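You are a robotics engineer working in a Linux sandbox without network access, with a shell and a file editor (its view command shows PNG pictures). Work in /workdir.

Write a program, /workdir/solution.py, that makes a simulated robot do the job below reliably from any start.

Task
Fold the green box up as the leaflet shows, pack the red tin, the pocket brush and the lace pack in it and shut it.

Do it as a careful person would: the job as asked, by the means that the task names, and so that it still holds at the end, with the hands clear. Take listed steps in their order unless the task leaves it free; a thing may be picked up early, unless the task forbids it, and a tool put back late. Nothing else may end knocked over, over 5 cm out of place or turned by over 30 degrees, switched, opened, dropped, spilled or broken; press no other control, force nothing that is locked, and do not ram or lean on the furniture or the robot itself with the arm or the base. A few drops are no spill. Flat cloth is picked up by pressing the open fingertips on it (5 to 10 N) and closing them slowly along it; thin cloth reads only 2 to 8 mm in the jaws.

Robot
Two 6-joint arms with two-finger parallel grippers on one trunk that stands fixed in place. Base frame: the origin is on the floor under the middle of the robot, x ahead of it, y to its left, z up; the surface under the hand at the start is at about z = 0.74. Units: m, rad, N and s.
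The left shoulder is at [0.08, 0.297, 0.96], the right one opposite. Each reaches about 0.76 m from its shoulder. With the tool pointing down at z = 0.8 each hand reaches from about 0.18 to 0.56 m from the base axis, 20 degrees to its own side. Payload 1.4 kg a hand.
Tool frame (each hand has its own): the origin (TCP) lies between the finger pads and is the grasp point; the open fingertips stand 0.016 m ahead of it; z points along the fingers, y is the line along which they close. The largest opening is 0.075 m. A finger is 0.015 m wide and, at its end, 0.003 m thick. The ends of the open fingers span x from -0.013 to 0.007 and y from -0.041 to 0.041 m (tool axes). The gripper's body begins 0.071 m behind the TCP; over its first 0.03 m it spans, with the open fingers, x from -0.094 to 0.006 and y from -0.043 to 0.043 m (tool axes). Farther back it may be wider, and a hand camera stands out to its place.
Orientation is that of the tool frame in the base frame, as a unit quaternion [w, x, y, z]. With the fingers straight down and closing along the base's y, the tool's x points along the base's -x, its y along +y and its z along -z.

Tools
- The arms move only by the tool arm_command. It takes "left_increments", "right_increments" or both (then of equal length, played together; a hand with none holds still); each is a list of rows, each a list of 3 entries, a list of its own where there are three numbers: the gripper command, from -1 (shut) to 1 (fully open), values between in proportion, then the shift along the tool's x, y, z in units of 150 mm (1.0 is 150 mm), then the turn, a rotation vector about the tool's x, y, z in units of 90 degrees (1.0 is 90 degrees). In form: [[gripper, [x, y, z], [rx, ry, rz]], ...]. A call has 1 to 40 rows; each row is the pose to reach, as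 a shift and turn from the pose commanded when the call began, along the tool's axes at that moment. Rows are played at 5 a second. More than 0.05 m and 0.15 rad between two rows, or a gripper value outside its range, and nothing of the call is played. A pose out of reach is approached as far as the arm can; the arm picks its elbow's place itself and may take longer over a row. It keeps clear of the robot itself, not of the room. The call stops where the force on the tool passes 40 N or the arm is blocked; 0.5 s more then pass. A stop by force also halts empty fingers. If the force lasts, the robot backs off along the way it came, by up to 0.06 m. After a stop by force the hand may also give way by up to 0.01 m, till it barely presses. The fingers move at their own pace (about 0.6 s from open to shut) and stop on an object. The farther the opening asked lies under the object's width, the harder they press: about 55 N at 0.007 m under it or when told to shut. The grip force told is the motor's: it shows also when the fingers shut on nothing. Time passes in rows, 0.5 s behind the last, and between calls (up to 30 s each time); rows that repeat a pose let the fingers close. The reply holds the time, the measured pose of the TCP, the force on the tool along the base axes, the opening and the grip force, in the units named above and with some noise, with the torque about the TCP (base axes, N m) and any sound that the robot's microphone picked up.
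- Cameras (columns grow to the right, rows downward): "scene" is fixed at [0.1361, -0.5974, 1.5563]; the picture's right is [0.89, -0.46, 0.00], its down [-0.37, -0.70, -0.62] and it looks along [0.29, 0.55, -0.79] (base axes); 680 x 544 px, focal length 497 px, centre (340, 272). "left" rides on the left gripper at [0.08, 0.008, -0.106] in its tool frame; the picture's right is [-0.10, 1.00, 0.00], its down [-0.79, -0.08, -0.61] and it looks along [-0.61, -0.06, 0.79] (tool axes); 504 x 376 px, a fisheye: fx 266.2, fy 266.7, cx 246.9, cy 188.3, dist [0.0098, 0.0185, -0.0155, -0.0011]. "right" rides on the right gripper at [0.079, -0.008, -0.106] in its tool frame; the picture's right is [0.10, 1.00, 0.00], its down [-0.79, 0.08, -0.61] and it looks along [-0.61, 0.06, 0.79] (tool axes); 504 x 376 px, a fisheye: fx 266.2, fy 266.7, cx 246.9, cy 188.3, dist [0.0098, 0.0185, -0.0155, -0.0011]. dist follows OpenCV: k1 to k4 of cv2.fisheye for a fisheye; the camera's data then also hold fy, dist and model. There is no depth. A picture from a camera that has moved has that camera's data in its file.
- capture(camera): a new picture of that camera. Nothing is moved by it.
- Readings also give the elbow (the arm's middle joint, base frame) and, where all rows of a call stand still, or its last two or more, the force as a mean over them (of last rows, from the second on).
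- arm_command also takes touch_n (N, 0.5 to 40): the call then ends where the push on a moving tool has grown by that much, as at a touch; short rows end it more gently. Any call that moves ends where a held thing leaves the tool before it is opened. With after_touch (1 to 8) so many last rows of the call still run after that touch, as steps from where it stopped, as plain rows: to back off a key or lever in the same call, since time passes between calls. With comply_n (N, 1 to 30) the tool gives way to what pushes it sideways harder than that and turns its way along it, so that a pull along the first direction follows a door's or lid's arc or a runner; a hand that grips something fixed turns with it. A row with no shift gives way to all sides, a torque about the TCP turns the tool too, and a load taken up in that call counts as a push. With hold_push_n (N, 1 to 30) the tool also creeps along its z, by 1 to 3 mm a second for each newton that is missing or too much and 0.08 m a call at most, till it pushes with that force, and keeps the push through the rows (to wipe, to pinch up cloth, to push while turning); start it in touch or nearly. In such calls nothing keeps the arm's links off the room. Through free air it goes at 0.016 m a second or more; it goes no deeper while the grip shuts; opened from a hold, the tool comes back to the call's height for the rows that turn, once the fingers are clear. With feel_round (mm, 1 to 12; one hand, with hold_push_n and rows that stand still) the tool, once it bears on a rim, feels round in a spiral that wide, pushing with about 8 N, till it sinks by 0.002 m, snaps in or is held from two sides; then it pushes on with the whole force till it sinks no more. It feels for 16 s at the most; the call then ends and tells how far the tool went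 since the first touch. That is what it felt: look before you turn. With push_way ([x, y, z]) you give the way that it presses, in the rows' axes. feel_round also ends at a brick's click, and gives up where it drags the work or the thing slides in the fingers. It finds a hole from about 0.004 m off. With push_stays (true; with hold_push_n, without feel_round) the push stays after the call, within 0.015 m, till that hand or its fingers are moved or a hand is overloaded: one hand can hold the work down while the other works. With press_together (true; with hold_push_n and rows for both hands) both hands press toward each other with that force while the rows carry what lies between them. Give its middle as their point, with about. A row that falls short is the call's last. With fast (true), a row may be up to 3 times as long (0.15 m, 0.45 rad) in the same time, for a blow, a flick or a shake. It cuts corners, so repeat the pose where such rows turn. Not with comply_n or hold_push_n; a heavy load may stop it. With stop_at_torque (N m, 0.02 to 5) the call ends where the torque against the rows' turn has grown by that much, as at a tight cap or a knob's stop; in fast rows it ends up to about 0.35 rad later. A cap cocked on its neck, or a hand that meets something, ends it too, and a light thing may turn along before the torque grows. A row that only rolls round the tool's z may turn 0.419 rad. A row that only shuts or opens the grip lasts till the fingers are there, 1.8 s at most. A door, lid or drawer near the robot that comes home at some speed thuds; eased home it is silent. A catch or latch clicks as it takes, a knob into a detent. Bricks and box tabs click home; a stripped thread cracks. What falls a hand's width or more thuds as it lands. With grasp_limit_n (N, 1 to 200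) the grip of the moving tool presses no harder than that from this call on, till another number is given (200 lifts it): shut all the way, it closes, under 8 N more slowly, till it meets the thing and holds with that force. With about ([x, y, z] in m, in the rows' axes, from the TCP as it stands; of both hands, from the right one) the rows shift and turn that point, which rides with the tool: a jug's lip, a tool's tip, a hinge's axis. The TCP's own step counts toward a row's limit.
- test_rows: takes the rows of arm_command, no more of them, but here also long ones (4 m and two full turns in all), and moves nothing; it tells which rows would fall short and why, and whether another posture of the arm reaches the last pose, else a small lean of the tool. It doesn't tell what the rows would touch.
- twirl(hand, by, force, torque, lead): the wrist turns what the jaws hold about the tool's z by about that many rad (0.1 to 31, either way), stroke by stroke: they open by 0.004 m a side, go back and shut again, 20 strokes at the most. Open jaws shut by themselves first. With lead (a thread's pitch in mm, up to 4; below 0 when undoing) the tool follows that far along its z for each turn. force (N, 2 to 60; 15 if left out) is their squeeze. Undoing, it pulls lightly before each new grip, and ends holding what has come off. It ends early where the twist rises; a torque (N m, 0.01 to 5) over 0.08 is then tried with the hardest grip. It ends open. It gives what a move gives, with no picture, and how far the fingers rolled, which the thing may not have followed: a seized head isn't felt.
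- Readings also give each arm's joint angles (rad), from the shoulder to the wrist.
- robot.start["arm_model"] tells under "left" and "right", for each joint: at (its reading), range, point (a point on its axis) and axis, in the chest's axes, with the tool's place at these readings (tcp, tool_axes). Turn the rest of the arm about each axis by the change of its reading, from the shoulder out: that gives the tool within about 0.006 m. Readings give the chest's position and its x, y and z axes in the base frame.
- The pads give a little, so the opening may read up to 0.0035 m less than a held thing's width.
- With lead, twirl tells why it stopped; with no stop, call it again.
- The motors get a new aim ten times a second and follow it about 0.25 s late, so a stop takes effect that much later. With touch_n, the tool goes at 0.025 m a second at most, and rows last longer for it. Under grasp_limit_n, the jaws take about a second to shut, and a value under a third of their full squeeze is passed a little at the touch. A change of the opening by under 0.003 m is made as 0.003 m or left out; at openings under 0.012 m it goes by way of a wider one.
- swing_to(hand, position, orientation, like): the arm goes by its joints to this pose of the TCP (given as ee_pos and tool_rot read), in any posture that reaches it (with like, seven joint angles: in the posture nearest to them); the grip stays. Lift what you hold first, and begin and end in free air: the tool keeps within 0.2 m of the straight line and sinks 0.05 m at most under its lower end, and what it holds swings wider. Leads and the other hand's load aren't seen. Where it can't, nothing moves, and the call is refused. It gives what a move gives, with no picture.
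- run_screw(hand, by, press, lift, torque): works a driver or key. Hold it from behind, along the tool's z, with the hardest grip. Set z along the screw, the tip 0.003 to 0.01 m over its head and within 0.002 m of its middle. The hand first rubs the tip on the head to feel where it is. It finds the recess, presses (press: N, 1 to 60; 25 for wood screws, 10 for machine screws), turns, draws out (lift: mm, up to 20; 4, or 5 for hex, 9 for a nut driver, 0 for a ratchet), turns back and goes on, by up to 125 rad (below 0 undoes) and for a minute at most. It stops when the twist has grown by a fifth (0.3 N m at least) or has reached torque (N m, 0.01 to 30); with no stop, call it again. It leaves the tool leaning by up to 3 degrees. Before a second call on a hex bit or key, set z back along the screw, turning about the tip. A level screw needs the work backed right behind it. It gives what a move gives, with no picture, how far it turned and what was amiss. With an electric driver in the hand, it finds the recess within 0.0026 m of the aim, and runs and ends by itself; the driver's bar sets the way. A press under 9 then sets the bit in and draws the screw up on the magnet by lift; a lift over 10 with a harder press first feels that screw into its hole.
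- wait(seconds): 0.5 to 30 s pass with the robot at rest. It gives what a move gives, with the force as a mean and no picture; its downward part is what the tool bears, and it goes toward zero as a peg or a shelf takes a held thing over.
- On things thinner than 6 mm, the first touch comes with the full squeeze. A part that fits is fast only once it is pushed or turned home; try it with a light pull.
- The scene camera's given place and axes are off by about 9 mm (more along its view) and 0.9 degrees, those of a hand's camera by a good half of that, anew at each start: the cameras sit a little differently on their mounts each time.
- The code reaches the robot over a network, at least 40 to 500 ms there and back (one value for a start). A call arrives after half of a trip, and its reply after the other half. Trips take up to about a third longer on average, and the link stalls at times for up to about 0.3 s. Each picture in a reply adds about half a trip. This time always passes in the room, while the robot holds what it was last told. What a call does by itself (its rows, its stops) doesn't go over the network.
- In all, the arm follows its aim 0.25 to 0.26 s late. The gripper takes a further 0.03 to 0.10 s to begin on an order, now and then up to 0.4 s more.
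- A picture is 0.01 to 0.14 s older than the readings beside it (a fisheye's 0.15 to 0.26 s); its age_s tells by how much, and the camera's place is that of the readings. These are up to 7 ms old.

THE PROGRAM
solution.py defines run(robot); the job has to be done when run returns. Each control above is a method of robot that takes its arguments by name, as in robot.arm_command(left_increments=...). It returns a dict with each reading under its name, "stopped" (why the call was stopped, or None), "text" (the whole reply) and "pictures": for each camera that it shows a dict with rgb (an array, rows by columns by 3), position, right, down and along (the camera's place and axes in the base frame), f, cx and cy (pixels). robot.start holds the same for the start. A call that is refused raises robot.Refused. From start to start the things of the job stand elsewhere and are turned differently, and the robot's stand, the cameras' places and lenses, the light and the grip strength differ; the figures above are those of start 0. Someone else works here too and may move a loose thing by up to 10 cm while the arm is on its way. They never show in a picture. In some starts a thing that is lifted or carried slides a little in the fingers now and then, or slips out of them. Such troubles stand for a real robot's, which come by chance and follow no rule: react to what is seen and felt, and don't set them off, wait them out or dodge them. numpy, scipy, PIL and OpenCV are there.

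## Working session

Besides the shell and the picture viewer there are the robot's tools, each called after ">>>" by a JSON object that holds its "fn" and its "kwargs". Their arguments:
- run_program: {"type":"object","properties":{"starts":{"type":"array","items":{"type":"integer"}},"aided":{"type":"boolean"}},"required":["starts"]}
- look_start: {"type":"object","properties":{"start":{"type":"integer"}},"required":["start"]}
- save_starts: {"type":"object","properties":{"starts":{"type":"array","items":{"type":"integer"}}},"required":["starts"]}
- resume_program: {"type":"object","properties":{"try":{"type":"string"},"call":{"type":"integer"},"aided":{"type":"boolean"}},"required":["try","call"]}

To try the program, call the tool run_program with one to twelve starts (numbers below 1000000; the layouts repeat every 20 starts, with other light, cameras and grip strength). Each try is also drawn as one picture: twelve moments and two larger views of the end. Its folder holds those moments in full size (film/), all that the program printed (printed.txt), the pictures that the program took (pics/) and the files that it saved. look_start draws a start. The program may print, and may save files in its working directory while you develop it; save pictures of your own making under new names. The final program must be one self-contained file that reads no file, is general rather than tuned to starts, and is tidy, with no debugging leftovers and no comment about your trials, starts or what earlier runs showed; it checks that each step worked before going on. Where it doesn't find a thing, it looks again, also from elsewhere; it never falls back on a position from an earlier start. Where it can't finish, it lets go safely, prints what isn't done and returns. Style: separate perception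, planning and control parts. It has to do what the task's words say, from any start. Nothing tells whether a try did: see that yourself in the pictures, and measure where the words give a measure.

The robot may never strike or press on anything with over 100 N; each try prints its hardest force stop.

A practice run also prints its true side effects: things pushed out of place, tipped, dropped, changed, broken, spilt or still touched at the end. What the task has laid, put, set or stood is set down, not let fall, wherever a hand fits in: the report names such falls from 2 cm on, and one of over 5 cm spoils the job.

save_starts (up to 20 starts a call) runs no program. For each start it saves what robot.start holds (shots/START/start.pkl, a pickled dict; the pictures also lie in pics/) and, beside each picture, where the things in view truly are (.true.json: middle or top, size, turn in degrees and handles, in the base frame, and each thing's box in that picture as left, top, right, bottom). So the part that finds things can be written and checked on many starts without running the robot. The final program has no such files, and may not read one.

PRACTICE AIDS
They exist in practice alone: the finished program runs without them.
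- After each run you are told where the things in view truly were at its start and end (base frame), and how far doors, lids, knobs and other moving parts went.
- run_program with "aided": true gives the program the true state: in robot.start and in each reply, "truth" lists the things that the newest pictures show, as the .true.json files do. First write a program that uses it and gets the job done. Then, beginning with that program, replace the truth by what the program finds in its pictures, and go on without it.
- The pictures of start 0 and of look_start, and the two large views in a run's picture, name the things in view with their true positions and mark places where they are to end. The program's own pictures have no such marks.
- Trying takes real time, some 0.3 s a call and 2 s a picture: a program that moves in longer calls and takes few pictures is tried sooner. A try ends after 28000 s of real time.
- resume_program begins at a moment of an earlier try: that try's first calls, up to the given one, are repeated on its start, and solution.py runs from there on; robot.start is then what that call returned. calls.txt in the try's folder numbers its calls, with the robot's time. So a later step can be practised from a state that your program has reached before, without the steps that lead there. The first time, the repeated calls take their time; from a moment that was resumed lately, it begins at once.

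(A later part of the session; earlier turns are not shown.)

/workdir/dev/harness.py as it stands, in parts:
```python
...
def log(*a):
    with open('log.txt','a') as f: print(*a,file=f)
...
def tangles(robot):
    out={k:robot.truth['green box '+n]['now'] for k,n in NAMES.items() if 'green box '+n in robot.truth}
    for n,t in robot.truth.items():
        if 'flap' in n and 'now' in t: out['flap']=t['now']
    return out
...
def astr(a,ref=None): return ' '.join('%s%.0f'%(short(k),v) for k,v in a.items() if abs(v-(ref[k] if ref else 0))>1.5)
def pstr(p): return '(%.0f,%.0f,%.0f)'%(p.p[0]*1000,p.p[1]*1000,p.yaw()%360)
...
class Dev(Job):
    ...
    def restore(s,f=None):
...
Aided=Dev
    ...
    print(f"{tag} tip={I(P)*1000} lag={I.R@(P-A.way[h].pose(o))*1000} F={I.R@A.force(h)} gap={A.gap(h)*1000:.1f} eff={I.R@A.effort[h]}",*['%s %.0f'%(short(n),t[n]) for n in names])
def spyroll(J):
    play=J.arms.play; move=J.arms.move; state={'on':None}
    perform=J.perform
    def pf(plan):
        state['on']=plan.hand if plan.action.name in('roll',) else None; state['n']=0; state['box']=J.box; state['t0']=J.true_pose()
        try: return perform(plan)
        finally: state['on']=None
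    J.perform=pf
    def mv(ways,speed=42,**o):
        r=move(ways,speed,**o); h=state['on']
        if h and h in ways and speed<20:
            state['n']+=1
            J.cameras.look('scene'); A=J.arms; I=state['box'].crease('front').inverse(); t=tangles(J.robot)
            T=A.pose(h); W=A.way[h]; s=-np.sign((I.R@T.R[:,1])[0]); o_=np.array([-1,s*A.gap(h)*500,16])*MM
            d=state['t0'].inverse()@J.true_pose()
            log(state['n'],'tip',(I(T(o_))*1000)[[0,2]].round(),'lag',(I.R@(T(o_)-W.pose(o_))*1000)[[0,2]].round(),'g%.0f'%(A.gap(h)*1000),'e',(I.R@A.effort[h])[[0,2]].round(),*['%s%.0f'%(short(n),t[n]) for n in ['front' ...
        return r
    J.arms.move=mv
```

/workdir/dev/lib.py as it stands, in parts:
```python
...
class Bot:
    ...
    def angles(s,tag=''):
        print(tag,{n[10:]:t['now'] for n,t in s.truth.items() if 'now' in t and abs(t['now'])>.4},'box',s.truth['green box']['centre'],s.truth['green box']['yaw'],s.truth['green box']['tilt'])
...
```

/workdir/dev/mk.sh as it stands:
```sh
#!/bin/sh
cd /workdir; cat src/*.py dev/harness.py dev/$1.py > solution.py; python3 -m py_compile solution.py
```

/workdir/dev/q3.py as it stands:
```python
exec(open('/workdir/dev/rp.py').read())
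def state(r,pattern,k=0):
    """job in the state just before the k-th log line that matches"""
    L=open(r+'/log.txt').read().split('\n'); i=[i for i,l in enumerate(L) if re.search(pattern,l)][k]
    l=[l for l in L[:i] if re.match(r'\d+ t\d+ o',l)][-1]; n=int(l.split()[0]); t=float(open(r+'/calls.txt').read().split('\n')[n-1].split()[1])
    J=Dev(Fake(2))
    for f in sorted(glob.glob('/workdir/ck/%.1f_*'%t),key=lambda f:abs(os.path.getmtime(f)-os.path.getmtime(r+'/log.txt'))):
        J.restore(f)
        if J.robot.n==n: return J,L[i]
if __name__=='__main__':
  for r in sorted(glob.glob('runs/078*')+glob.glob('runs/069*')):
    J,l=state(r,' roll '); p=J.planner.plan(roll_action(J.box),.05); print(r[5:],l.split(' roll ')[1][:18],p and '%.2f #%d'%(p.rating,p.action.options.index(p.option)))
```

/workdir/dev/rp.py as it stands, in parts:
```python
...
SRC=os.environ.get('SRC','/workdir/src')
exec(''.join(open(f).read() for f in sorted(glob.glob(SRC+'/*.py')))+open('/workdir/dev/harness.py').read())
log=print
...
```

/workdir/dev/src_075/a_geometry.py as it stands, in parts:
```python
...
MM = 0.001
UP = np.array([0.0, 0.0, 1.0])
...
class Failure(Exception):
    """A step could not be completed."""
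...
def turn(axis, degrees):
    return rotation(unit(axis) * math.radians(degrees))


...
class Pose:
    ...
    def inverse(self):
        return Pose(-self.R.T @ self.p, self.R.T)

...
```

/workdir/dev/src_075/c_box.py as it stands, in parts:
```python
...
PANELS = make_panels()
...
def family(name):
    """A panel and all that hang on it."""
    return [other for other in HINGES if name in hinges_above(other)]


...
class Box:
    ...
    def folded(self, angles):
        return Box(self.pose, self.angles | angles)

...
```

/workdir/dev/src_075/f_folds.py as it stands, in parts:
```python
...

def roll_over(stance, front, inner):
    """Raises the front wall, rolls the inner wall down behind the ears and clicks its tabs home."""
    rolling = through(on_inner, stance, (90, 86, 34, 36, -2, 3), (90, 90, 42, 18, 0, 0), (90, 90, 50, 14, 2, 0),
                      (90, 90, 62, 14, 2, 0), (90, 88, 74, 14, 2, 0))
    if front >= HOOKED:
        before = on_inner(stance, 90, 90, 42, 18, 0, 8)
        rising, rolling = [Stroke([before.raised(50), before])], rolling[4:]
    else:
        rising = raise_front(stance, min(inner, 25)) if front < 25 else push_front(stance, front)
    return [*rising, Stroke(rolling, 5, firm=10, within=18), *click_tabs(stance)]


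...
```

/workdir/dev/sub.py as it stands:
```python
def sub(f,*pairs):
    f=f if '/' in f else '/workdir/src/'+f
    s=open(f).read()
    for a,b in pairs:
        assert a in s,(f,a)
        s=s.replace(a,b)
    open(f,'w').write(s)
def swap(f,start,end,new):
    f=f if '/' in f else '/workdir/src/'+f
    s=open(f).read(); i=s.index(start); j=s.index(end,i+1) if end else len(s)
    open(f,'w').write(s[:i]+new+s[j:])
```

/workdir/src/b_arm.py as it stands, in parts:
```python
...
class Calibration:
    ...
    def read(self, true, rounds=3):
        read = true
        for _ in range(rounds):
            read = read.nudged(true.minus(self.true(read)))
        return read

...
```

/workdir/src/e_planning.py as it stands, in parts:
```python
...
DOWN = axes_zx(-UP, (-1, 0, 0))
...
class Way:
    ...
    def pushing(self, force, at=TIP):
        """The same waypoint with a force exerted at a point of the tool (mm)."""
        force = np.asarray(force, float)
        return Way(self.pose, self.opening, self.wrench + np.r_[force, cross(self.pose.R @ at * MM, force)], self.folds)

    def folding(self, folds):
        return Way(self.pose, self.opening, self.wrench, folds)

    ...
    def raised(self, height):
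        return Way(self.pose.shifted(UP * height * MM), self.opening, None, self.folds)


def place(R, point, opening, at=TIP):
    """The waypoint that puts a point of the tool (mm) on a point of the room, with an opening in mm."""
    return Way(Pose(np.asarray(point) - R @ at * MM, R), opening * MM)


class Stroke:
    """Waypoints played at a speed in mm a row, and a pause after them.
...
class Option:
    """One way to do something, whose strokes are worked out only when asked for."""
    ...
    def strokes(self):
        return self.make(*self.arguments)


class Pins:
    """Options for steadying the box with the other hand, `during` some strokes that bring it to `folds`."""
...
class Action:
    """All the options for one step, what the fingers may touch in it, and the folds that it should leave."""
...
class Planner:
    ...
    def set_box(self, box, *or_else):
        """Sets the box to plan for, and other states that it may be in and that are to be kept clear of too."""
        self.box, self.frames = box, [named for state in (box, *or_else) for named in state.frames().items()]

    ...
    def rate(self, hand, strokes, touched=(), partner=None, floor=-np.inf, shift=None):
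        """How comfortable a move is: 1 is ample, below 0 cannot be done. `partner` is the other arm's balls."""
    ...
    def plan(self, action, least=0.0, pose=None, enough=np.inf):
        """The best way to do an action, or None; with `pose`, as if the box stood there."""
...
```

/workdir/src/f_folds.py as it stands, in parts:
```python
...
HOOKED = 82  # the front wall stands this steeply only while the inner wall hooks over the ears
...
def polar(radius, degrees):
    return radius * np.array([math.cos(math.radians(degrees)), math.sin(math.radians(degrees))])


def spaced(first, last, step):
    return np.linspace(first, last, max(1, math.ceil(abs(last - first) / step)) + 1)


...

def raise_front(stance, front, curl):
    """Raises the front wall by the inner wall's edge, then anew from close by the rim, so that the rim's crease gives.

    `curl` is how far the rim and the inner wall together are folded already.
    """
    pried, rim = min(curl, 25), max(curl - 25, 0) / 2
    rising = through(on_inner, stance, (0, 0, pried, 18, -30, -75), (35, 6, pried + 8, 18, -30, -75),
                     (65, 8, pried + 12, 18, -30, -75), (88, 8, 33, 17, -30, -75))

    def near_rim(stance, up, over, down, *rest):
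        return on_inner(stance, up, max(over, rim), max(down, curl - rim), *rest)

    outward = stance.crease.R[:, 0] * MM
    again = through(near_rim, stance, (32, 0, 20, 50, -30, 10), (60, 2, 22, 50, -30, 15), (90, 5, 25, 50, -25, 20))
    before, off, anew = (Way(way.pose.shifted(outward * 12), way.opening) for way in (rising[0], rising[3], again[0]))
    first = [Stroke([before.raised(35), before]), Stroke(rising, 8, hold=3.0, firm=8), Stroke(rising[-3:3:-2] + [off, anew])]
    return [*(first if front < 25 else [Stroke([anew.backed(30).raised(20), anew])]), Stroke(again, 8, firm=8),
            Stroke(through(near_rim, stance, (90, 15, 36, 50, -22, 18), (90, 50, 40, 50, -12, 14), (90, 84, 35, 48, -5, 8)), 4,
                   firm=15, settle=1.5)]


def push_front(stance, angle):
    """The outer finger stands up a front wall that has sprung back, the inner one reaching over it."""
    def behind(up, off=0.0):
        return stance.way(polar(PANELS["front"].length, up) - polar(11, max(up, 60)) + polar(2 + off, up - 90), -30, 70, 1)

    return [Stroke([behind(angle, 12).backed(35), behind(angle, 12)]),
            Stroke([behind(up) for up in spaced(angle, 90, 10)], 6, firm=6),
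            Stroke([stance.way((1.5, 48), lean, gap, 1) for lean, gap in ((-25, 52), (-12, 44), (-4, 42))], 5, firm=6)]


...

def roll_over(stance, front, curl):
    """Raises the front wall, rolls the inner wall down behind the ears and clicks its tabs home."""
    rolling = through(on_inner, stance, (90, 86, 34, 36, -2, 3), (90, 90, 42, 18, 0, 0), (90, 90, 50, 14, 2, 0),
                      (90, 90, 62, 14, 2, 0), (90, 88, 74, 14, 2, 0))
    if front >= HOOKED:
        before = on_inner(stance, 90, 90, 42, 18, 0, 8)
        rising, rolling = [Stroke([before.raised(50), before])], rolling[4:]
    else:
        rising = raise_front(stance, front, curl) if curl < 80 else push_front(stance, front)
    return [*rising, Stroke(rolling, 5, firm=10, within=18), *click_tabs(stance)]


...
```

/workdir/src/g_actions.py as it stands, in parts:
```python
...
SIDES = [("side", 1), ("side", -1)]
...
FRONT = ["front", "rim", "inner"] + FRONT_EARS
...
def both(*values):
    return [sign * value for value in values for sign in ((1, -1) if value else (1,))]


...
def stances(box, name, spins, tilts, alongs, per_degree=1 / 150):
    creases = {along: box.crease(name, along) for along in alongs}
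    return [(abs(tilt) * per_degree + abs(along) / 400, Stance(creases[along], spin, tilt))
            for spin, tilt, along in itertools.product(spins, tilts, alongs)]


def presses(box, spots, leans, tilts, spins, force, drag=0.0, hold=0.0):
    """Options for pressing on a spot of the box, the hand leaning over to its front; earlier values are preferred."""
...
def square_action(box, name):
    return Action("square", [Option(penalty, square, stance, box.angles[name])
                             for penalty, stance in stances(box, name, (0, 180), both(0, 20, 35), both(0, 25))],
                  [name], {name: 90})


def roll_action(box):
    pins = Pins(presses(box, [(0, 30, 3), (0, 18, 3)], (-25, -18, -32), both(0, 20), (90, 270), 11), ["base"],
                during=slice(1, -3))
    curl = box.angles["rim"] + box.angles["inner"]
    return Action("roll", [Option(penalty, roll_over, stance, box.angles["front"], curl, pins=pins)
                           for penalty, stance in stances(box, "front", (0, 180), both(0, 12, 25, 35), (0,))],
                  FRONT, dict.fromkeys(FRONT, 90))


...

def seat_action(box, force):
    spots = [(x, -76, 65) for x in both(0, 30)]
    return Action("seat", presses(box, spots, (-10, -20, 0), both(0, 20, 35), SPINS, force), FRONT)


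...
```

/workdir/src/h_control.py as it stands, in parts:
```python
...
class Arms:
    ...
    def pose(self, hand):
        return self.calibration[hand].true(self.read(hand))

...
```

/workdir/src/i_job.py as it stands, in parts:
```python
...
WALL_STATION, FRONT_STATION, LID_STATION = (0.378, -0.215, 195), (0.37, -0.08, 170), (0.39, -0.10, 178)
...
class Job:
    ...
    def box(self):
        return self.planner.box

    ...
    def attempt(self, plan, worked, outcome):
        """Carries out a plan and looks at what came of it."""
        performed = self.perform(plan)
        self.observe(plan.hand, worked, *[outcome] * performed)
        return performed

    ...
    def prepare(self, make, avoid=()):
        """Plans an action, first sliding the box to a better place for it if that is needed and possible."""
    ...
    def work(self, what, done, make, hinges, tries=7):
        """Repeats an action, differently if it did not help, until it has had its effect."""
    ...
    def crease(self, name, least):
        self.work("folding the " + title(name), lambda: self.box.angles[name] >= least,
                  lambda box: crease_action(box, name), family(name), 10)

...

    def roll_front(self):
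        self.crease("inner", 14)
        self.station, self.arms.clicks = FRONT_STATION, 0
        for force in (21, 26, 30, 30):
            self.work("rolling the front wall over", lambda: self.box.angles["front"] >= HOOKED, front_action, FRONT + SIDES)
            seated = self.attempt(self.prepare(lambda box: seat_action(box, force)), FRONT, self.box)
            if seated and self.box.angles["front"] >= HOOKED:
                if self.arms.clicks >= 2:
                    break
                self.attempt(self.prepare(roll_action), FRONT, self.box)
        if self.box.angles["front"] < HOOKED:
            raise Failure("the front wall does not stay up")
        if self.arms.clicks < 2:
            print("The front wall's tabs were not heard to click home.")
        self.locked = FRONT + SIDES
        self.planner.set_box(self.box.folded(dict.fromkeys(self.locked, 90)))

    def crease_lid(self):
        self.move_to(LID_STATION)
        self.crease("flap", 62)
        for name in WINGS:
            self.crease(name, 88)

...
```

```bash
cd /workdir && sed -E 's/ s\+9[0-2] s-(8[89]|9[01])//; s/ 0$//; s/\.//g; s/ +/ /g' runs/081*/log.txt
```

```text
1 tip [72 45] lag [1 1] g8 e [0 0] fr52 ri20 in39 box [-2 -2]
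2 tip [60 45] lag [0 1] g8 e [0 0] fr52 ri20 in39 box [-2 -2]
3 tip [51 50] lag [ 0 -3] g14 e [-1 -1] fr52 ri20 in39 box [-2 -2]
4 tip [43 56] lag [ 1 -4] g17 e [-0 -1] fr53 ri20 in39 box [-2 -2]
5 tip [34 63] lag [ 2 -3] g21 e [-0 0] fr62 ri20 in38 box [-2 -2]
6 tip [24 67] lag [ 3 -3] g24 e [-0 1] fr71 ri20 in38 box [-2 -2]
7 tip [ 9 74] lag [-0 3] g27 e [-0 1] fr80 ri20 in38 box [-2 -2]
8 tip [-4 80] lag [-1 8] g30 e [-0 1] fr84 ri20 in38 box [-2 -2]
9 tip [-5 79] lag [-2 7] g27 e [-1 -1] fr84 ri22 in40 box [-2 -2]
10 tip [-10 77] lag [-4 6] g27 e [-1 -2] fr87 ri24 in42 box [-2 -2]
11 tip [-12 75] lag [-5 6] g27 e [-1 -3] fr89 ri26 in45 box [-2 -2]
12 tip [-15 74] lag [-5 6] g27 e [-1 -3] fr90 ri28 in48 box [-2 -2]
13 tip [-15 71] lag [-3 6] g27 e [-1 -4] fr90 ri32 in52 box [-2 -2]
14 tip [-17 68] lag [-4 6] g24 e [-1 -5] fr90 ri36 in58 box [-2 -2]
15 tip [-17 65] lag [-3 6] g24 e [-1 -6] fr90 ri40 in62 box [-2 -2]
16 tip [-18 64] lag [-3 5] g24 e [-1 -7] fr90 ri42 in64 box [-2 -2]
17 tip [-17 63] lag [-3 4] g24 e [-1 -8] fr90 ri43 in65 box [-2 -2]
18 tip [-17 63] lag [-2 4] g24 e [-0 -8] fr90 ri44 in66 box [-2 -2]
19 tip [-17 62] lag [-3 3] g24 e [-0 -8] fr90 ri46 in66 box [-2 -2]
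20 tip [-16 61] lag [-2 2] g24 e [-0 -9] fr90 ri49 in66 box [-2 -2]
21 tip [-16 60] lag [-2 1] g24 e [ 0 -8] fr90 ri49 in66 box [-2 -2]
22 tip [-22 47] lag [ 3 -7] g28 e [ 0 -8] fr86 ri55 in83 box [-2 -2]
23 tip [-25 42] lag [ 3 -7] g32 e [ 0 -6] fr86 ri54 in86 box [-2 -2]
24 tip [-29 37] lag [ 4 -7] g35 e [ 0 -5] fr87 ri54 in88 box [-2 -2]
25 tip [-32 32] lag [ 4 -6] g37 e [ 0 -5] fr88 ri53 in90 box [-2 -2]
26 tip [-34 30] lag [ 2 -5] g37 e [ 0 -4] fr89 ri53 in91 box [-2 -2]
27 tip [-33 30] lag [ 3 -3] g37 e [-0 -4] fr89 ri52 in92 box [-2 -2]
28 tip [-34 28] lag [ 1 -3] g37 e [-0 -4] fr90 ri52 in93 box [-2 -2]
29 tip [-29 27] lag [ 3 -1] g34 e [-0 -3] fr90 ri52 in97 box [-2 -2]
30 tip [-29 27] lag [2 0] g32 e [-1 -4] fr90 ri51 in99 box [-2 -2]
31 tip [-24 24] lag [ 3 -1] g28 e [-1 -4] fr90 ri50 in106 box [-2 -2]
32 tip [-24 23] lag [ 1 -0] g28 e [-1 -4] fr90 ri50 in107 box [-2 -2]
33 tip [-21 22] lag [ 2 -1] g24 e [-1 -4] fr89 ri49 in110 box [-2 -2]
34 tip [-21 22] lag [ 1 -0] g23 e [-1 -4] fr90 ri49 in113 box [-2 -2]
35 tip [-6 22] lag [ 4 -0] g9 e [-1 -4] fr90 ri57 in122 box [-2 -2]
36 tip [-8 17] lag [ 1 -5] g8 e [0 0] fr90 ri59 in120 box [-2 1]
37 tip [-6 17] lag [ 2 -5] g8 e [0 0] fr90 ri60 in120 box [-2 1]
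38 tip [-7 17] lag [ 1 -5] g9 e [0 0] fr90 ri60 in119 box [-2 1]
39 tip [-8 17] lag [-0 -5] g10 e [0 0] fr90 ri61 in119 box [-2 1]
40 tip [-8 17] lag [-1 -5] g10 e [0 0] fr90 ri61 in118 box [-2 1]
41 tip [-8 17] lag [-1 -3] g10 e [0 0] fr90 ri61 in118 box [-2 1]
42 tip [-9 22] lag [-2 1] g10 e [0 0] fr90 ri62 in118 box [-3 1] 2
43 tip [-9 22] lag [-3 2] g11 e [0 0] fr90 ri63 in116 box [-3 1] 2
44 tip [-9 22] lag [-3 3] g12 e [0 0] fr90 ri65 in115 box [-3 1] 2
45 tip [-44 83] lag [ 0 -1] g75 e [0 0] fr52 ri36 in71 box [5 1]
662 t1290 o53 roll l r079 p023#6 pin ~2 ~2: ri46 in62 fe+86 be-89 TRUE ri36 in71 | v5 086 at (349,-142,163) d [6 2] 10
1 tip [-17 66] lag [1 2] g69 e [0 0] fr54 ri39 in79 box [-3 -2]
2 tip [-27 71] lag [ 0 -0] g69 e [0 0] fr52 ri36 in71 box [-3 -2]
3 tip [-33 76] lag [ 3 -1] g69 e [-0 -0] fr58 ri36 in71 box [-3 -2]
4 tip [-38 77] lag [ 4 -3] g69 e [-0 -0] fr64 ri36 in71 box [-3 -2]
5 tip [-46 80] lag [ 4 -2] g69 e [-1 -0] fr74 ri36 in71 box [-3 -2]
6 tip [-53 81] lag [ 4 -2] g69 e [-2 -0] fr84 ri36 in71 box [-3 -2]
7 tip [-45 73] lag [-0 1] g52 e [-2 -0] fr90 ri36 in71 box [-3 -2]
8 tip [-42 60] lag [-1 1] g43 e [-2 -0] fr90 ri36 in71 box [-3 -2]
9 tip [-43 54] lag [-2 2] g43 e [-2 -1] fr90 ri37 in74 box [-3 -2]
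10 tip [-28 52] lag [-4 1] g29 e [-2 -1] fr90 ri41 in84 box [-3 -2]
11 tip [-30 51] lag [-2 5] g32 e [-2 -1] fr89 ri40 in83 box [-3 -2]
12 tip [-35 47] lag [-2 6] g35 e [-2 -2] fr90 ri42 in84 box [-3 -2]
13 tip [-35 37] lag [-0 3] g35 e [-2 -3] fr90 ri44 in92 box [-3 -2]
14 tip [-35 34] lag [-0 1] g35 e [-2 -4] fr90 ri46 in94 box [-3 -2]
15 tip [-35 31] lag [-1 1] g36 e [-2 -4] fr90 ri46 in96 box [-3 -2]
16 tip [-35 28] lag [-1 0] g35 e [-2 -4] fr90 ri48 in97 box [-3 -2]
17 tip [-35 26] lag [-2 0] g35 e [-2 -3] fr90 ri48 in98 box [-3 -2]
18 tip [-32 22] lag [-2 -2] g32 e [-1 -3] fr90 ri50 in102 box [-3 -2]
19 tip [-28 20] lag [-1 -2] g30 e [-1 -3] fr89 ri51 in105 box [-3 -2]
20 tip [-25 20] lag [-1 -2] g27 e [-1 -2] fr90 ri52 in108 box [-3 -2]
21 tip [-25 19] lag [-2 -1] g27 e [-1 -2] fr90 ri52 in108 box [-3 -2]
22 tip [-22 19] lag [-1 -1] g24 e [-1 -1] fr90 ri52 in110 box [-3 -2]
23 tip [-7 19] lag [ 2 -0] g9 e [-0 -1] fr90 ri58 in121 box [-3 -2]
24 tip [-8 16] lag [-0 -3] g8 e [0 0] fr90 ri59 in120 box [-2 0]
25 tip [-5 16] lag [ 3 -4] g8 e [0 0] fr90 ri60 in120 box [-2 0]
26 tip [-5 16] lag [ 2 -3] g9 e [0 0] fr90 ri62 in118 box [-2 0]
27 tip [-6 16] lag [ 1 -3] g10 e [0 0] fr90 ri63 in117 box [-2 0]
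28 tip [-6 15] lag [-0 -3] g10 e [0 0] fr90 ri64 in116 box [-2 0]
29 tip [-6 16] lag [-0 -2] g10 e [0 0] fr90 ri64 in116 box [-3 -1]
30 tip [-7 20] lag [-2 2] g11 e [0 0] fr90 ri64 in116 box [-3 -1] 2
31 tip [-8 23] lag [-3 6] g11 e [0 0] fr90 ri64 in116 box [-4 -0] 3
32 tip [-9 24] lag [-4 7] g11 e [0 0] fr90 ri65 in115 box [-4 -0] 3
33 tip [-41 87] lag [ 2 -5] g75 e [0 0] fr52 ri36 in71 box [1 0]
753 t1395 o56 roll l r069 p008#2 pin ~1 ~3: ri40 in69 | v5 082 at (348,-142,162) d [1 0] -10
771 t1429 o58 drag l r100 p021#19 ~1: | v3 093 at (368,-89,168) d [0 9] -15
1 tip [-20 67] lag [0 5] g69 e [0 0] fr53 ri38 in77 box [-2 -1]
2 tip [-29 71] lag [1 2] g69 e [0 0] fr52 ri36 in71 box [-2 -1]
3 tip [-35 73] lag [ 3 -2] g69 e [-0 -0] fr57 ri36 in71 box [-2 -1]
4 tip [-41 76] lag [ 4 -2] g69 e [-1 -0] fr65 ri36 in71 box [-2 -1]
5 tip [-49 79] lag [ 3 -2] g69 e [-1 -0] fr75 ri36 in71 box [-2 -1]
6 tip [-57 81] lag [ 3 -1] g69 e [-2 -0] fr86 ri36 in71 box [-2 -1]
7 tip [-48 70] lag [-0 0] g52 e [-2 -0] fr90 ri36 in71 box [-2 -1]
8 tip [-45 58] lag [-1 1] g46 e [-2 -0] fr90 ri36 in71 box [-2 -1]
9 tip [-43 52] lag [-1 1] g43 e [-2 -1] fr90 ri37 in74 box [-2 -1]
10 tip [-27 51] lag [-2 1] g27 e [-2 -1] fr90 ri42 in87 box [-2 -1]
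11 tip [-32 50] lag [-2 5] g33 e [-2 -1] fr88 ri40 in83 box [-2 -1]
12 tip [-34 43] lag [-1 4] g33 e [-2 -2] fr90 ri43 in87 box [-2 -1]
13 tip [-37 37] lag [-1 4] g36 e [-2 -3] fr90 ri45 in90 box [-2 -1]
14 tip [-37 31] lag [-1 0] g36 e [-2 -4] fr90 ri46 in94 box [-2 -1]
15 tip [-37 27] lag [-1 -2] g36 e [-2 -4] fr90 ri47 in96 box [-2 -1]
16 tip [-37 26] lag [-1 -0] g36 e [-2 -3] fr90 ri47 in97 box [-2 -1]
17 tip [-33 22] lag [-0 -2] g33 e [-2 -3] fr90 ri48 in101 box [-2 -1]
18 tip [-33 20] lag [-1 -2] g33 e [-2 -3] fr90 ri49 in102 box [-2 -1]
19 tip [-30 19] lag [-1 -2] g30 e [-1 -2] fr90 ri50 in105 box [-2 -1]
20 tip [-27 19] lag [-1 -1] g28 e [-1 -2] fr90 ri51 in107 box [-2 -1]
21 tip [-24 18] lag [-0 -0] g24 e [-1 -2] fr90 ri52 in110 box [-2 -1]
22 tip [-24 18] lag [-1 0] g24 e [-1 -2] fr90 ri52 in110 box [-2 -1]
23 tip [-8 18] lag [3 0] g9 e [-1 -2] fr90 ri58 in121 box [-2 -1]
24 tip [-8 16] lag [ 1 -2] g8 e [0 0] fr90 ri59 in120 box [-2 1]
25 tip [-7 15] lag [ 2 -3] g8 e [0 0] fr90 ri60 in120 box [-2 1]
26 tip [-7 15] lag [ 2 -3] g9 e [0 0] fr90 ri63 in117 box [-2 1]
27 tip [-8 15] lag [ 0 -2] g10 e [0 0] fr90 ri63 in116 box [-2 1]
28 tip [-9 15] lag [-1 -2] g11 e [0 0] fr90 ri64 in116 box [-3 0]
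29 tip [-7 16] lag [-0 -0] g10 e [0 0] fr90 ri64 in116 box [-4 -1] 1
30 tip [-8 19] lag [-1 3] g11 e [0 0] fr90 ri64 in116 box [-4 0] 2
31 tip [-9 22] lag [-3 6] g11 e [0 0] fr90 ri64 in116 box [-4 0] 3
32 tip [-10 23] lag [-4 8] g11 e [0 0] fr90 ri64 in115 box [-5 0] 3
33 tip [-43 87] lag [ 2 -5] g75 e [0 0] fr52 ri36 in71 box [-1 1]
863 t1539 o61 roll l r053 p000#0 pin ~2 ~3: ri36 in74 | v5 085 at (369,-91,168) d [-1 2] -09
1 tip [-17 66] lag [1 2] g69 e [0 0] fr54 ri39 in78 box [-2 -1]
2 tip [-27 70] lag [ 1 -1] g69 e [0 0] fr52 ri36 in72 box [-2 -1]
3 tip [-32 73] lag [ 4 -3] g69 e [-0 0] fr57 ri36 in72 box [-2 -1]
4 tip [-37 76] lag [ 5 -4] g69 e [-1 0] fr63 ri36 in72 box [-2 -1]
5 tip [-48 80] lag [ 2 -2] g69 e [-1 1] fr77 ri36 in72 box [-2 -1]
6 tip [-54 82] lag [ 4 -1] g69 e [-1 1] fr85 ri36 in72 box [-2 -1]
7 tip [-45 73] lag [0 2] g52 e [-2 1] fr90 ri36 in72 box [-2 -1]
8 tip [-41 61] lag [-0 2] g43 e [-2 0] fr90 ri36 in72 box [-2 -1]
9 tip [-43 55] lag [-1 2] g43 e [-2 -0] fr90 ri37 in73 box [-2 -1]
10 tip [-29 53] lag [-4 2] g29 e [-2 -1] fr90 ri40 in83 box [-2 -1]
11 tip [-31 52] lag [-2 6] g32 e [-2 -1] fr90 ri40 in82 box [-2 -1]
12 tip [-33 44] lag [-0 3] g35 e [-2 -2] fr89 ri43 in88 box [-2 -1]
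13 tip [-36 36] lag [-0 1] g36 e [-2 -3] fr90 ri45 in93 box [-2 -1]
14 tip [-35 35] lag [-0 2] g36 e [-2 -3] fr90 ri45 in93 box [-2 -1]
15 tip [-35 31] lag [-0 1] g36 e [-2 -3] fr90 ri46 in95 box [-2 -1]
16 tip [-35 29] lag [-1 2] g36 e [-2 -3] fr90 ri47 in96 box [-2 -1]
17 tip [-33 27] lag [-1 1] g35 e [-2 -4] fr90 ri48 in99 box [-2 -1]
18 tip [-32 25] lag [-1 1] g32 e [-2 -4] fr90 ri49 in101 box [-2 -1]
19 tip [-28 22] lag [-1 -0] g29 e [-2 -4] fr90 ri50 in104 box [-2 -1]
20 tip [-26 20] lag [-1 -1] g28 e [-2 -4] fr90 ri51 in106 box [-2 -1]
21 tip [-25 20] lag [-1 -1] g26 e [-2 -3] fr90 ri52 in108 box [-2 -1]
22 tip [-22 19] lag [-1 -1] g23 e [-2 -3] fr90 ri53 in110 box [-2 -1]
23 tip [-7 18] lag [ 3 -1] g9 e [-1 -3] fr90 ri58 in121 box [-2 -1]
24 tip [-7 16] lag [ 1 -4] g8 e [0 0] fr90 ri59 in120 box [-2 1]
25 tip [-5 15] lag [ 3 -4] g8 e [0 0] fr90 ri60 in120 box [-2 1]
26 tip [-4 15] lag [ 3 -4] g9 e [0 0] fr90 ri62 in118 box [-2 -0]
27 tip [-5 15] lag [ 2 -4] g10 e [0 0] fr90 ri62 in117 box [-3 -1]
28 tip [-6 15] lag [ 0 -4] g10 e [0 0] fr90 ri63 in117 box [-3 -1]
29 tip [-5 14] lag [ 1 -4] g11 e [0 0] fr90 ri65 in115 box [-3 -1]
30 tip [-6 14] lag [ 1 -3] g12 e [0 0] fr90 ri68 in112 box [-3 -1]
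31 tip [-6 17] lag [-0 -0] g13 e [0 0] fr90 ri69 in111 box [-3 -1] 1
32 tip [-7 19] lag [-1 2] g13 e [0 0] fr90 ri70 in110 box [-3 -1] 2
33 tip [-42 87] lag [ 2 -5] g75 e [0 0] fr53 ri38 in72 box [ 1 -1]
954 t1646 o64 roll l r094 p038#2 pin ~1 ~1: ri33 in78 TRUE in72 | v5 084 at (368,-90,167) d [ 1 -1] -06
971 t1678 o66 drag l r100 p001#15 ~1: in80 TRUE in71 | v3 091 at (370,-65,169) d [0 5] -12
1 tip [-20 67] lag [-0 4] g72 e [0 0] fr54 ri40 in75 box [-1 -1]
2 tip [-29 70] lag [0 0] g72 e [0 0] fr53 ri39 in72 box [-1 -1]
3 tip [-35 73] lag [ 2 -2] g72 e [-0 -0] fr56 ri39 in72 box [-1 -1]
4 tip [-41 76] lag [ 3 -3] g72 e [-0 0] fr63 ri39 in72 box [-1 -1]
5 tip [-48 79] lag [ 4 -3] g72 e [-1 1] fr72 ri39 in72 box [-1 -1]
6 tip [-56 80] lag [ 3 -2] g72 e [-1 1] fr83 ri39 in72 box [-1 -1]
7 tip [-45 72] lag [0 2] g52 e [-2 1] fr90 ri39 in72 box [-1 -1]
8 tip [-44 60] lag [-1 3] g46 e [-2 0] fr90 ri39 in72 box [-1 -1]
9 tip [-42 54] lag [-1 3] g43 e [-2 -0] fr90 ri39 in72 box [-1 -1]
10 tip [-27 52] lag [-3 2] g28 e [-2 -1] fr90 ri42 in81 box [-1 -1]
11 tip [-30 50] lag [-2 5] g32 e [-1 -1] fr89 ri43 in80 box [-1 -1]
12 tip [-33 42] lag [-1 2] g35 e [-1 -2] fr89 ri46 in86 box [-1 -1]
13 tip [-35 33] lag [ 0 -0] g37 e [-1 -3] fr89 ri48 in91 box [-1 -1]
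14 tip [-36 31] lag [-0 -0] g37 e [-1 -3] fr89 ri48 in92 box [-1 -1]
15 tip [-36 29] lag [-1 0] g37 e [-1 -3] fr90 ri48 in92 box [-1 -1]
16 tip [-36 26] lag [-1 -0] g37 e [-1 -3] fr90 ri49 in94 box [-1 -1]
17 tip [-33 23] lag [-1 -1] g34 e [-1 -3] fr90 ri51 in97 box [-1 -1]
18 tip [-31 22] lag [-1 -0] g32 e [-1 -2] fr89 ri52 in99 box [-1 -1]
19 tip [-28 19] lag [-1 -1] g30 e [-1 -2] fr90 ri53 in102 box [-1 -1]
20 tip [-25 19] lag [ 0 -0] g28 e [-1 -2] fr89 ri54 in104 box [-1 -1]
21 tip [-23 17] lag [-0 -2] g25 e [-1 -2] fr89 ri55 in107 box [-1 -1]
22 tip [-22 17] lag [-1 -1] g24 e [-1 -2] fr89 ri56 in107 box [-1 -1]
23 tip [-7 17] lag [ 2 -0] g9 e [-1 -2] fr90 ri60 in120 box [-1 -1]
24 tip [-6 15] lag [ 2 -3] g8 e [0 0] fr90 ri60 in119 box [-1 -0]
25 tip [-5 15] lag [ 3 -3] g9 e [0 0] fr90 ri61 in119 box [-1 -0]
26 tip [-5 14] lag [ 2 -3] g9 e [0 0] fr90 ri63 in116 box [-1 -0]
27 tip [-6 14] lag [ 1 -3] g10 e [0 0] fr90 ri65 in115 box [-1 -0]
28 tip [-6 14] lag [-0 -3] g10 e [0 0] fr90 ri65 in115 box [-2 -1]
29 tip [-6 15] lag [ 0 -1] g10 e [0 0] fr90 ri65 in115 box [-3 -2]
30 tip [-7 19] lag [-1 3] g10 e [0 0] fr90 ri65 in115 box [-4 -1] 2
31 tip [-7 22] lag [-3 6] g10 e [0 0] fr90 ri66 in114 box [-4 -1] 3
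32 tip [-8 23] lag [-4 8] g11 e [0 0] fr90 ri66 in114 box [-4 -1] 4
33 tip [-44 87] lag [-0 -5] g75 e [0 0] fr53 ri38 in72 box [-1 1]
1063 t1791 o69 roll l r100 p030#0 pin ~2 ~2: ri31 TRUE ri38 in72 | v5 086 at (370,-66,168) d [-1 1] -05
1080 t1845 o71 drag l r100 p001#15 ~0: in82 s+87 TRUE ri38 in72 s+90 | v3 090 at (400,-80,154) d [0 0] 01
1 tip [-20 67] lag [-0 2] g72 e [0 0] fr52 ri39 in73 box [-0 -1]
2 tip [-28 69] lag [ 1 -4] g72 e [0 0] fr52 ri39 in72 box [-0 -1]
3 tip [-34 75] lag [ 3 -3] g72 e [0 1] fr56 ri39 in72 box [-0 -1]
4 tip [-41 78] lag [ 3 -4] g72 e [-0 1] fr64 ri39 in72 box [-0 -1]
5 tip [-47 80] lag [ 4 -4] g72 e [-0 1] fr72 ri39 in72 box [-0 -1]
6 tip [-56 83] lag [ 4 -3] g72 e [-1 2] fr84 ri39 in72 box [-0 -1]
7 tip [-46 72] lag [ 0 -1] g52 e [-1 2] fr90 ri39 in72 box [-0 -1]
8 tip [-44 66] lag [-0 6] g46 e [-1 2] fr90 ri39 in72 box [-0 -1]
9 tip [-43 59] lag [-0 5] g43 e [-2 1] fr90 ri39 in72 box [-0 -1]
10 tip [-28 57] lag [-2 5] g28 e [-2 -0] fr90 ri41 in77 box [-0 -1]
11 tip [-32 54] lag [-1 6] g32 e [-2 -1] fr90 ri42 in79 box [-0 -1]
12 tip [-35 47] lag [-0 5] g35 e [-2 -3] fr90 ri44 in83 box [-0 -1]
13 tip [-36 38] lag [1 1] g36 e [-2 -3] fr90 ri47 in90 box [-0 -1]
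14 tip [-36 37] lag [0 3] g36 e [-2 -3] fr90 ri47 in90 box [-0 -1]
15 tip [-36 35] lag [0 3] g36 e [-2 -3] fr90 ri48 in92 box [-0 -1]
16 tip [-36 33] lag [-0 3] g35 e [-2 -4] fr90 ri49 in93 box [-0 -1]
17 tip [-36 28] lag [-1 1] g35 e [-2 -4] fr90 ri50 in96 box [-0 -1]
18 tip [-32 26] lag [-1 0] g32 e [-2 -4] fr90 ri52 in98 box [-0 -1]
19 tip [-30 23] lag [-1 -1] g29 e [-2 -4] fr90 ri53 in102 box [-0 -1]
20 tip [-28 21] lag [-0 -1] g28 e [-2 -3] fr90 ri54 in104 box [-0 -1]
21 tip [-25 19] lag [-0 -3] g26 e [-2 -3] fr90 ri55 in106 box [-0 -1]
22 tip [-24 19] lag [-1 -2] g23 e [-2 -2] fr90 ri55 in108 box [-0 -1]
23 tip [-8 20] lag [ 3 -1] g9 e [-2 -2] fr90 ri60 in120 box [-0 -1]
24 tip [-9 16] lag [ 1 -5] g8 e [0 0] fr90 ri60 in120 box [-1 0]
25 tip [-6 16] lag [ 3 -5] g9 e [0 0] fr90 ri60 in119 box [-1 0]
26 tip [-7 16] lag [ 2 -5] g9 e [0 0] fr90 ri63 in117 box [-1 0]
27 tip [-8 15] lag [ 0 -5] g10 e [0 0] fr90 ri64 in116 box [-1 0]
28 tip [-9 15] lag [-1 -4] g10 e [0 0] fr90 ri65 in115 box [-1 0]
29 tip [-8 17] lag [-0 -3] g10 e [0 0] fr90 ri65 in115 box [-1 0]
30 tip [-9 19] lag [-1 -1] g10 e [0 0] fr90 ri65 in115 box [-2 0] 1
31 tip [-10 21] lag [-2 2] g11 e [0 0] fr90 ri67 in113 box [-3 1] 2
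32 tip [-10 21] lag [-3 2] g11 e [0 0] fr90 ri67 in113 box [-3 1] 2
33 tip [-44 86] lag [ 1 -3] g74 e [0 0] fr53 ri38 in72 box [3 3]
1172 t1962 o74 roll l r091 p017#4 pin ~2 ~2: fr53 in79 s+90 fe+88 TRUE ri38 in72 | v5 088 at (395,-81,154) d [4 3] -06
1 tip [-19 68] lag [1 1] g71 e [0 0] fr53 ri41 in77 box [-1 -0]
2 tip [-28 70] lag [ 1 -3] g71 e [0 0] fr53 ri39 in72 box [-1 -0]
3 tip [-35 74] lag [ 2 -5] g72 e [-0 0] fr55 ri39 in72 box [-1 -0]
4 tip [-41 78] lag [ 3 -4] g72 e [-0 1] fr63 ri39 in72 box [-1 -0]
5 tip [-47 81] lag [ 4 -3] g72 e [-0 2] fr72 ri39 in72 box [-1 -0]
6 tip [-55 82] lag [ 4 -3] g72 e [-1 2] fr82 ri39 in72 box [-1 -0]
7 tip [-45 75] lag [0 2] g52 e [-1 2] fr89 ri39 in72 box [-1 -0]
8 tip [-41 66] lag [0 6] g43 e [-1 2] fr90 ri39 in72 box [-1 -0]
9 tip [-42 60] lag [-1 6] g43 e [-2 1] fr90 ri39 in72 box [-1 -0]
10 tip [-28 58] lag [-3 5] g29 e [-2 -0] fr90 ri41 in77 box [-1 -0]
11 tip [-30 54] lag [-1 6] g32 e [-1 -1] fr88 ri42 in79 box [-1 -0]
12 tip [-34 46] lag [-1 3] g35 e [-1 -3] fr89 ri45 in85 box [-1 -0]
13 tip [-36 38] lag [-0 2] g36 e [-1 -3] fr90 ri47 in90 box [-1 -0]
14 tip [-36 35] lag [-1 1] g36 e [-1 -3] fr90 ri48 in91 box [-1 -0]
15 tip [-36 33] lag [-1 1] g36 e [-1 -3] fr90 ri49 in92 box [-1 -0]
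16 tip [-36 32] lag [-1 2] g36 e [-1 -3] fr90 ri50 in93 box [-1 -0]
17 tip [-34 28] lag [-0 1] g35 e [-1 -3] fr89 ri51 in97 box [-1 -0]
18 tip [-32 27] lag [-1 2] g32 e [-1 -3] fr90 ri51 in98 box [-1 -0]
19 tip [-29 25] lag [-1 1] g30 e [-1 -4] fr89 ri52 in101 box [-1 -0]
20 tip [-28 22] lag [-1 -1] g28 e [-1 -4] fr90 ri54 in103 box [-1 -0]
21 tip [-24 21] lag [-0 -0] g24 e [-1 -3] fr90 ri55 in107 box [-1 -0]
22 tip [-24 20] lag [-1 -1] g24 e [-1 -3] fr90 ri55 in107 box [-1 -0]
23 tip [-8 19] lag [ 3 -2] g9 e [-1 -3] fr90 ri60 in120 box [-1 -0]
24 tip [-7 15] lag [ 2 -6] g8 e [0 0] fr90 ri60 in119 box [-1 0]
25 tip [-6 15] lag [ 3 -6] g9 e [0 0] fr90 ri61 in119 box [-1 0]
26 tip [-5 15] lag [ 3 -5] g9 e [0 0] fr90 ri63 in116 box [-1 0]
27 tip [-7 15] lag [ 0 -5] g10 e [0 0] fr90 ri64 in116 box [-1 0]
28 tip [-8 15] lag [-1 -5] g10 e [0 0] fr90 ri65 in115 box [-1 0]
29 tip [-7 16] lag [-1 -4] g10 e [0 0] fr90 ri65 in115 box [-2 0]
30 tip [-8 19] lag [-2 -0] g10 e [0 0] fr90 ri65 in115 box [-2 0] 2
31 tip [-9 22] lag [-3 3] g10 e [0 0] fr90 ri66 in114 box [-2 0] 3
32 tip [-9 22] lag [-3 3] g11 e [0 0] fr90 ri67 in113 box [-2 0] 3
33 tip [-44 86] lag [ 1 -2] g75 e [0 0] fr53 ri38 in72 box [3 1]
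1263 t2098 o77 roll l r095 p047#4 pin ~2 ~1: | v5 087 at (392,-81,153) d [3 1] -01
FAILED rolling the front wall over: it stands at 53 degrees
```

```bash
cd /workdir && python3 - <<'E'
import sys; sys.path.insert(0,'dev')
from sub import sub,swap
old=open('dev/src_075/f_folds.py').read(); old=old[old.index('def raise_front('):old.index('def push_front(')]
swap('f_folds.py','def raise_front(','def push_front(',old+'''def flatten_rim(crease, tilt, angle):
    """Sharpens the rim's crease: the lower finger stands the front wall up, then the higher one presses on its ridge."""
    gap, side = 20.5 / abs(math.sin(math.radians(tilt))), np.sign(tilt)
    higher = (0.5, side * gap / 2, 16)

    def way(up, height, off=0.0, force=(0, 0, 0)):
        spread = gap * math.cos(math.radians(tilt))
        R = turn(UP, side * math.degrees(math.asin((12.5 + off) / spread))) @ turn((1, 0, 0), tilt) @ DOWN
        x, z = polar(PANELS["front"].length, up) + [-5, height]
        held = place(crease.R @ R, crease(np.array([x, side * spread, z]) * MM), gap, higher)
        return held.pushing(crease.R @ force, higher).folding({"front": max(up, angle)})

    before, rising = way(angle - 12, 18), spaced(angle, 90, 8)
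    return [Stroke([before.raised(45), before]), Stroke([way(up, 13) for up in rising], 6, firm=6, settle=1.5),
            Stroke([way(90, 6, 0, (-2, 0, 0)), way(90, 6, 0, (-2, 0, -8)), way(90, 6, 8, (-3, 0, -10)),
                    way(91, 2, 8, (-4, 0, -28))], 5, hold=7.0),
            Stroke([way(90, 4, 8)] + [way(up, 14, 8) for up in rising[::-1]] + [before, before.raised(45)])]


''')
sub('f_folds.py',('def roll_over(stance, front, curl):','def roll_over(stance, front, inner):'),
 ('raise_front(stance, front, curl) if curl < 80 else push_front(stance, front)','raise_front(stance, min(inner, 25)) if front < 25 else push_front(stance, front)'))
swap('g_actions.py','def roll_action(','def seat_action(','''def front_pins(box, during=slice(None)):
    return Pins(presses(box, [(0, 30, 3), (0, 18, 3)], (-25, -18, -32), both(0, 20), (90, 270), 11), ["base"], during=during)


def roll_action(box):
    pins = front_pins(box, slice(1, -3))
    return Action("roll", [Option(penalty, roll_over, stance, box.angles["front"], box.angles["inner"], pins=pins)
                           for penalty, stance in stances(box, "front", (0, 180), both(0, 12, 25, 35), (0,))],
                  FRONT, dict.fromkeys(FRONT, 90))


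def flatten_action(box):
    pins = front_pins(box)
    return Action("flatten", [Option(abs(tilt) / 150 - 0.13, flatten_rim, box.crease("front"), tilt, box.angles["front"], pins=pins)
                              for tilt in both(20, 28)], FRONT, {"rim": 52})


''')
swap('i_job.py','    def roll_front(','    def crease_lid(','''    def square_sides(self):
        """The ear of a side that leans outward stands too high for the rim to fold over it."""
        for name in SIDES:
            with contextlib.suppress(Failure):
                self.work("squaring the side", lambda: self.box.angles[name] >= 85, lambda box: square_action(box, name),
                          family(name), 2)

    def hook_front(self):
        """Rolls the front wall over the ears, with its rim creased more sharply each time that it has sprung back."""
        for _ in range(6):
            if self.box.angles["front"] >= HOOKED:
                return
            self.square_sides()
            if self.box.angles["front"] >= 25:
                self.attempt(self.prepare(flatten_action), FRONT, self.box)
            self.attempt(self.prepare(roll_action), FRONT, self.box.folded(dict.fromkeys(FRONT, 90)))
        if self.box.angles["front"] < HOOKED:
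            raise Failure("the front wall does not stay up")

    def roll_front(self):
        self.crease("inner", 14)
        self.station, self.arms.clicks = FRONT_STATION, 0
        for force in (21, 26, 30, 30):
            self.hook_front()
            seated = self.attempt(self.prepare(lambda box: seat_action(box, force)), FRONT, self.box)
            if seated and self.box.angles["front"] >= HOOKED:
                if self.arms.clicks >= 2:
                    break
                self.attempt(self.prepare(roll_action), FRONT, self.box)
        self.hook_front()
        if self.arms.clicks < 2:
            print("The front wall's tabs were not heard to click home.")
        self.locked = FRONT + SIDES
        self.planner.set_box(self.box.folded(dict.fromkeys(self.locked, 90)))

''')
sub('/workdir/dev/harness.py',("plan.action.name in('roll',)","plan.action.name in names"),("def spyroll(J):","def spyroll(J,names=('roll',)):"))
E
cat > dev/q4.py <<'E'
__name__='x'; exec(open('/workdir/dev/q3.py').read())
for r in sorted(glob.glob('runs/078*')+glob.glob('runs/069*')):
    J,l=state(r,' roll '); J.planner.set_box(J.box.folded(dict(front=52,rim=36,inner=71))); a=flatten_action(J.box); p=J.planner.plan(a,.05); print(r[5:],pstr(J.box.pose),p and '%s %.2f #%d'%(p.hand,p.rating,p.action.options.index(p.option)),['%.2f'%J.planner.rate('left',o.strokes,a.touched) for o in a.options])
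I=J.box.crease('front').inverse()
for o in a.options[:2]:
  w=o.strokes[1].ways[-1]; print([I(w.pose(np.array([6.5*MM,s*w.opening/2,.016])))*1e3 for s in (1,-1)])
E
python3 dev/q4.py
```

```text
069_start22 (371,-126,162) left 1.00 #3 ['-1.08', '1.00', '-1.00', '1.00']
069_start23 (386,-86,202) None ['-1.00', '-1.00', '-1.00', '-1.00']
069_start24 (372,-125,194) None ['-1.00', '-1.00', '-1.00', '-1.00']
069_start25 (372,-85,170) left 1.00 #3 ['-1.00', '0.85', '-1.00', '1.00']
069_start27 (376,-81,170) left 1.00 #3 ['-1.00', '1.00', '-1.00', '1.00']
069_start28 (371,-79,170) left 1.00 #3 ['-1.00', '1.00', '-1.00', '1.00']
069_start29 (377,-164,173) left 0.42 #3 ['-1.00', '-0.01', '-1.00', '0.42']
069_start32 (358,-105,170) left 0.97 #3 ['-1.00', '0.67', '-1.00', '1.00']
069_start35 (385,-105,202) None ['-1.00', '-1.00', '-1.00', '-1.00']
069_start36 (356,-100,170) left 1.00 #3 ['-1.00', '0.71', '-1.00', '1.00']
069_start39 (430,-125,146) left 1.00 #3 ['-1.00', '0.50', '-1.00', '1.00']
069_start51 (386,-164,194) None ['-1.00', '-1.00', '-1.00', '-1.00']
078_start142 (369,-123,161) left 1.00 #3 ['-0.95', '1.00', '-1.00', '1.00']
078_start143 (371,-22,178) left 0.97 #3 ['-1.00', '0.80', '-1.00', '1.00']
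078_start144 (354,-143,178) None ['-1.00', '-0.58', '-1.00', '-0.16']
078_start150 (377,-122,162) left 1.00 #3 ['-1.07', '1.00', '-1.00', '1.00']
078_start57 (356,-83,178) left 0.53 #3 ['-1.00', '0.12', '-1.00', '0.53']
078_start58 (391,-186,162) left 1.00 #3 ['-1.00', '0.74', '-1.00', '1.00']
[array([-10.9,  55. ,  71. ]), array([ 1.6,  0.1, 50.5])]
[array([ 1.6, -0.1, 50.5]), array([-10.9, -55. ,  71. ])]
```

```bash
cd /workdir && cat > dev/r7.py <<'E'
def run(robot):
    J=Aided(robot); J.restore(); spyroll(J,('flatten',)); J.station=FRONT_STATION
    J.attempt(J.prepare(flatten_action), FRONT, J.box)
    print(astr(tangles(J.robot)))
    J.attempt(J.prepare(roll_action), FRONT, J.box.folded(dict.fromkeys(FRONT, 90))); print('END',astr(tangles(J.robot)),J.arms.clicks)
E
python3 - <<'E'
import sys; sys.path.insert(0,'/workdir/dev')
from sub import sub
sub('/workdir/dev/harness.py',("s=-np.sign((I.R@T.R[:,1])[0]);","s=-np.sign((I.R@T.R[:,1])[0]);"))
E
sh dev/mk.sh r7; cat > dev/sl.sh <<'E'
sed -E 's/ s\+(8[89]|9[0-2]) s-(8[89]|9[01])//; s/ 0$//; s/\.//g; s/ +/ /g; s/tip //; s/lag //; s/box //' $1/log.txt | tr '\n' ';'
E
```

```text
(no output)
```

>>> {"fn": "resume_program", "kwargs": {"try": "081_start142", "call": 662, "aided": true}}

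```text
start 142: the program ran to its end; ended at 1484 s after 108 calls; force stops 0; side effects: none; picture: runs/082_start142/film.png
truly, at the start (base frame, m): green box middle [0.414, -0.163, 0.741], turned 143.0 degrees; red tin middle [0.558, 0.245, 0.757], turned 114.0 degrees; green box inside top [0.413, -0.164, 0.743], turned 143.0 degrees; pocket brush middle [0.48, 0.21, 0.758], turned 114.0 degrees; lace pack middle [0.407, 0.178, 0.756], turned 114.0 degrees; green box right side middle [0.318, -0.09, 0.741], turned to -0.0 degrees (shut 90.0, open 0.0); green box right back ear middle [0.253, -0.175, 0.741], turned to 0.0 degrees (shut 90.0, open 0.0); green box right front ear middle [0.384, -0.004, 0.741], turned to -0.0 degrees (shut 90.0, open 0.0); green box back wall middle [0.347, -0.251, 0.741], turned to -0.0 degrees (shut 90.0, open 0.0); green box front wall middle [0.481, -0.075, 0.741], turned to -0.0 degrees (shut 90.0, open 0.0); green box right lid wing middle [0.194, -0.271, 0.741], turned to 0.0 degrees (shut 90.0, open 0.0); green box wall top middle [0.501, -0.049, 0.741], turned to -0.0 degrees (shut 90.0, open 0.0); green box inner wall middle [0.52, -0.024, 0.741], turned to -0.0 degrees (shut 90.0, open 0.0); green box lid middle [0.283, -0.335, 0.741], turned to 0.0 degrees (shut 90.0, open 0.0); green box left side middle [0.51, -0.236, 0.741], turned to 0.0 degrees (shut 90.0, open 0.0); green box left back ear middle [0.444, -0.322, 0.741], turned to 0.0 degrees (shut 90.0, open 0.0)
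truly, at the end (base frame, m): green box middle [0.359, -0.137, 0.742], turned 163.0 degrees; red tin middle [0.558, 0.245, 0.757], turned 114.0 degrees; green box inside top [0.358, -0.138, 0.743], turned 163.0 degrees; pocket brush middle [0.48, 0.21, 0.758], turned 114.0 degrees; lace pack middle [0.407, 0.178, 0.756], turned 114.0 degrees; green box inner wall middle [0.385, -0.051, 0.804], turned to 70.9 degrees (shut 90.0, open 0.0); green box wall top middle [0.393, -0.025, 0.791], turned to 37.9 degrees (shut 90.0, open 0.0); green box front wall middle [0.388, -0.042, 0.765], turned to 52.6 degrees (shut 90.0, open 0.0); green box left front ear middle [0.441, -0.079, 0.771], turned to 88.6 degrees (shut 90.0, open 0.0); green box right front ear middle [0.323, -0.043, 0.77], turned to 88.7 degrees (shut 90.0, open 0.0); green box left side middle [0.447, -0.163, 0.771], turned to 89.2 degrees (shut 90.0, open 0.0); green box right side middle [0.272, -0.11, 0.771], turned to 91.4 degrees (shut 90.0, open 0.0); green box left back ear middle [0.396, -0.23, 0.771], turned to 88.4 degrees (shut 90.0, open 0.0); green box right back ear middle [0.277, -0.195, 0.77], turned to 87.4 degrees (shut 90.0, open 0.0); green box back wall middle [0.327, -0.243, 0.741], turned to -0.0 degrees (shut 90.0, open 0.0); leaflet middle [0.695, -0.193, 0.873], turned -99.0 degrees
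truly, parts that move: green box right side turns from 90 (shut) to 0 (open) degrees: -0 at the start, -0 to 91.9 on the way, 91.4 at the end; green box right back ear turns from 90 (shut) to 0 (open) degrees: 0 at the start, 0 to 87.8 on the way, 87.4 at the end; green box right front ear turns from 90 (shut) to 0 (open) degrees: -0 at the start, -0 to 90.3 on the way, 88.7 at the end; green box back wall turns from 90 (shut) to 0 (open) degrees: -0 at the start, -0.4 to 3.3 on the way, -0 at the end; green box front wall turns from 90 (shut) to 0 (open) degrees: -0 at the start, -0 to 90.5 on the way, 52.6 at the end; green box right lid wing turns from 90 (shut) to 0 (open) degrees: 0 at the start, 0 to 0.2 on the way, 0.1 at the end; green box wall top turns from 90 (shut) to 0 (open) degrees: -0 at the start, -0 to 66.7 on the way, 37.9 at the end; green box inner wall turns from 90 (shut) to 0 (open) degrees: -0 at the start, -0 to 122.1 on the way, 70.9 at the end
fr43 ri38 in71 s+91 fe+89 be+88 s-89 fe-89 be-88
END fr53 ri38 in71 s+91 fe+89 be+87 s-89 fe-89 be-88 0
```

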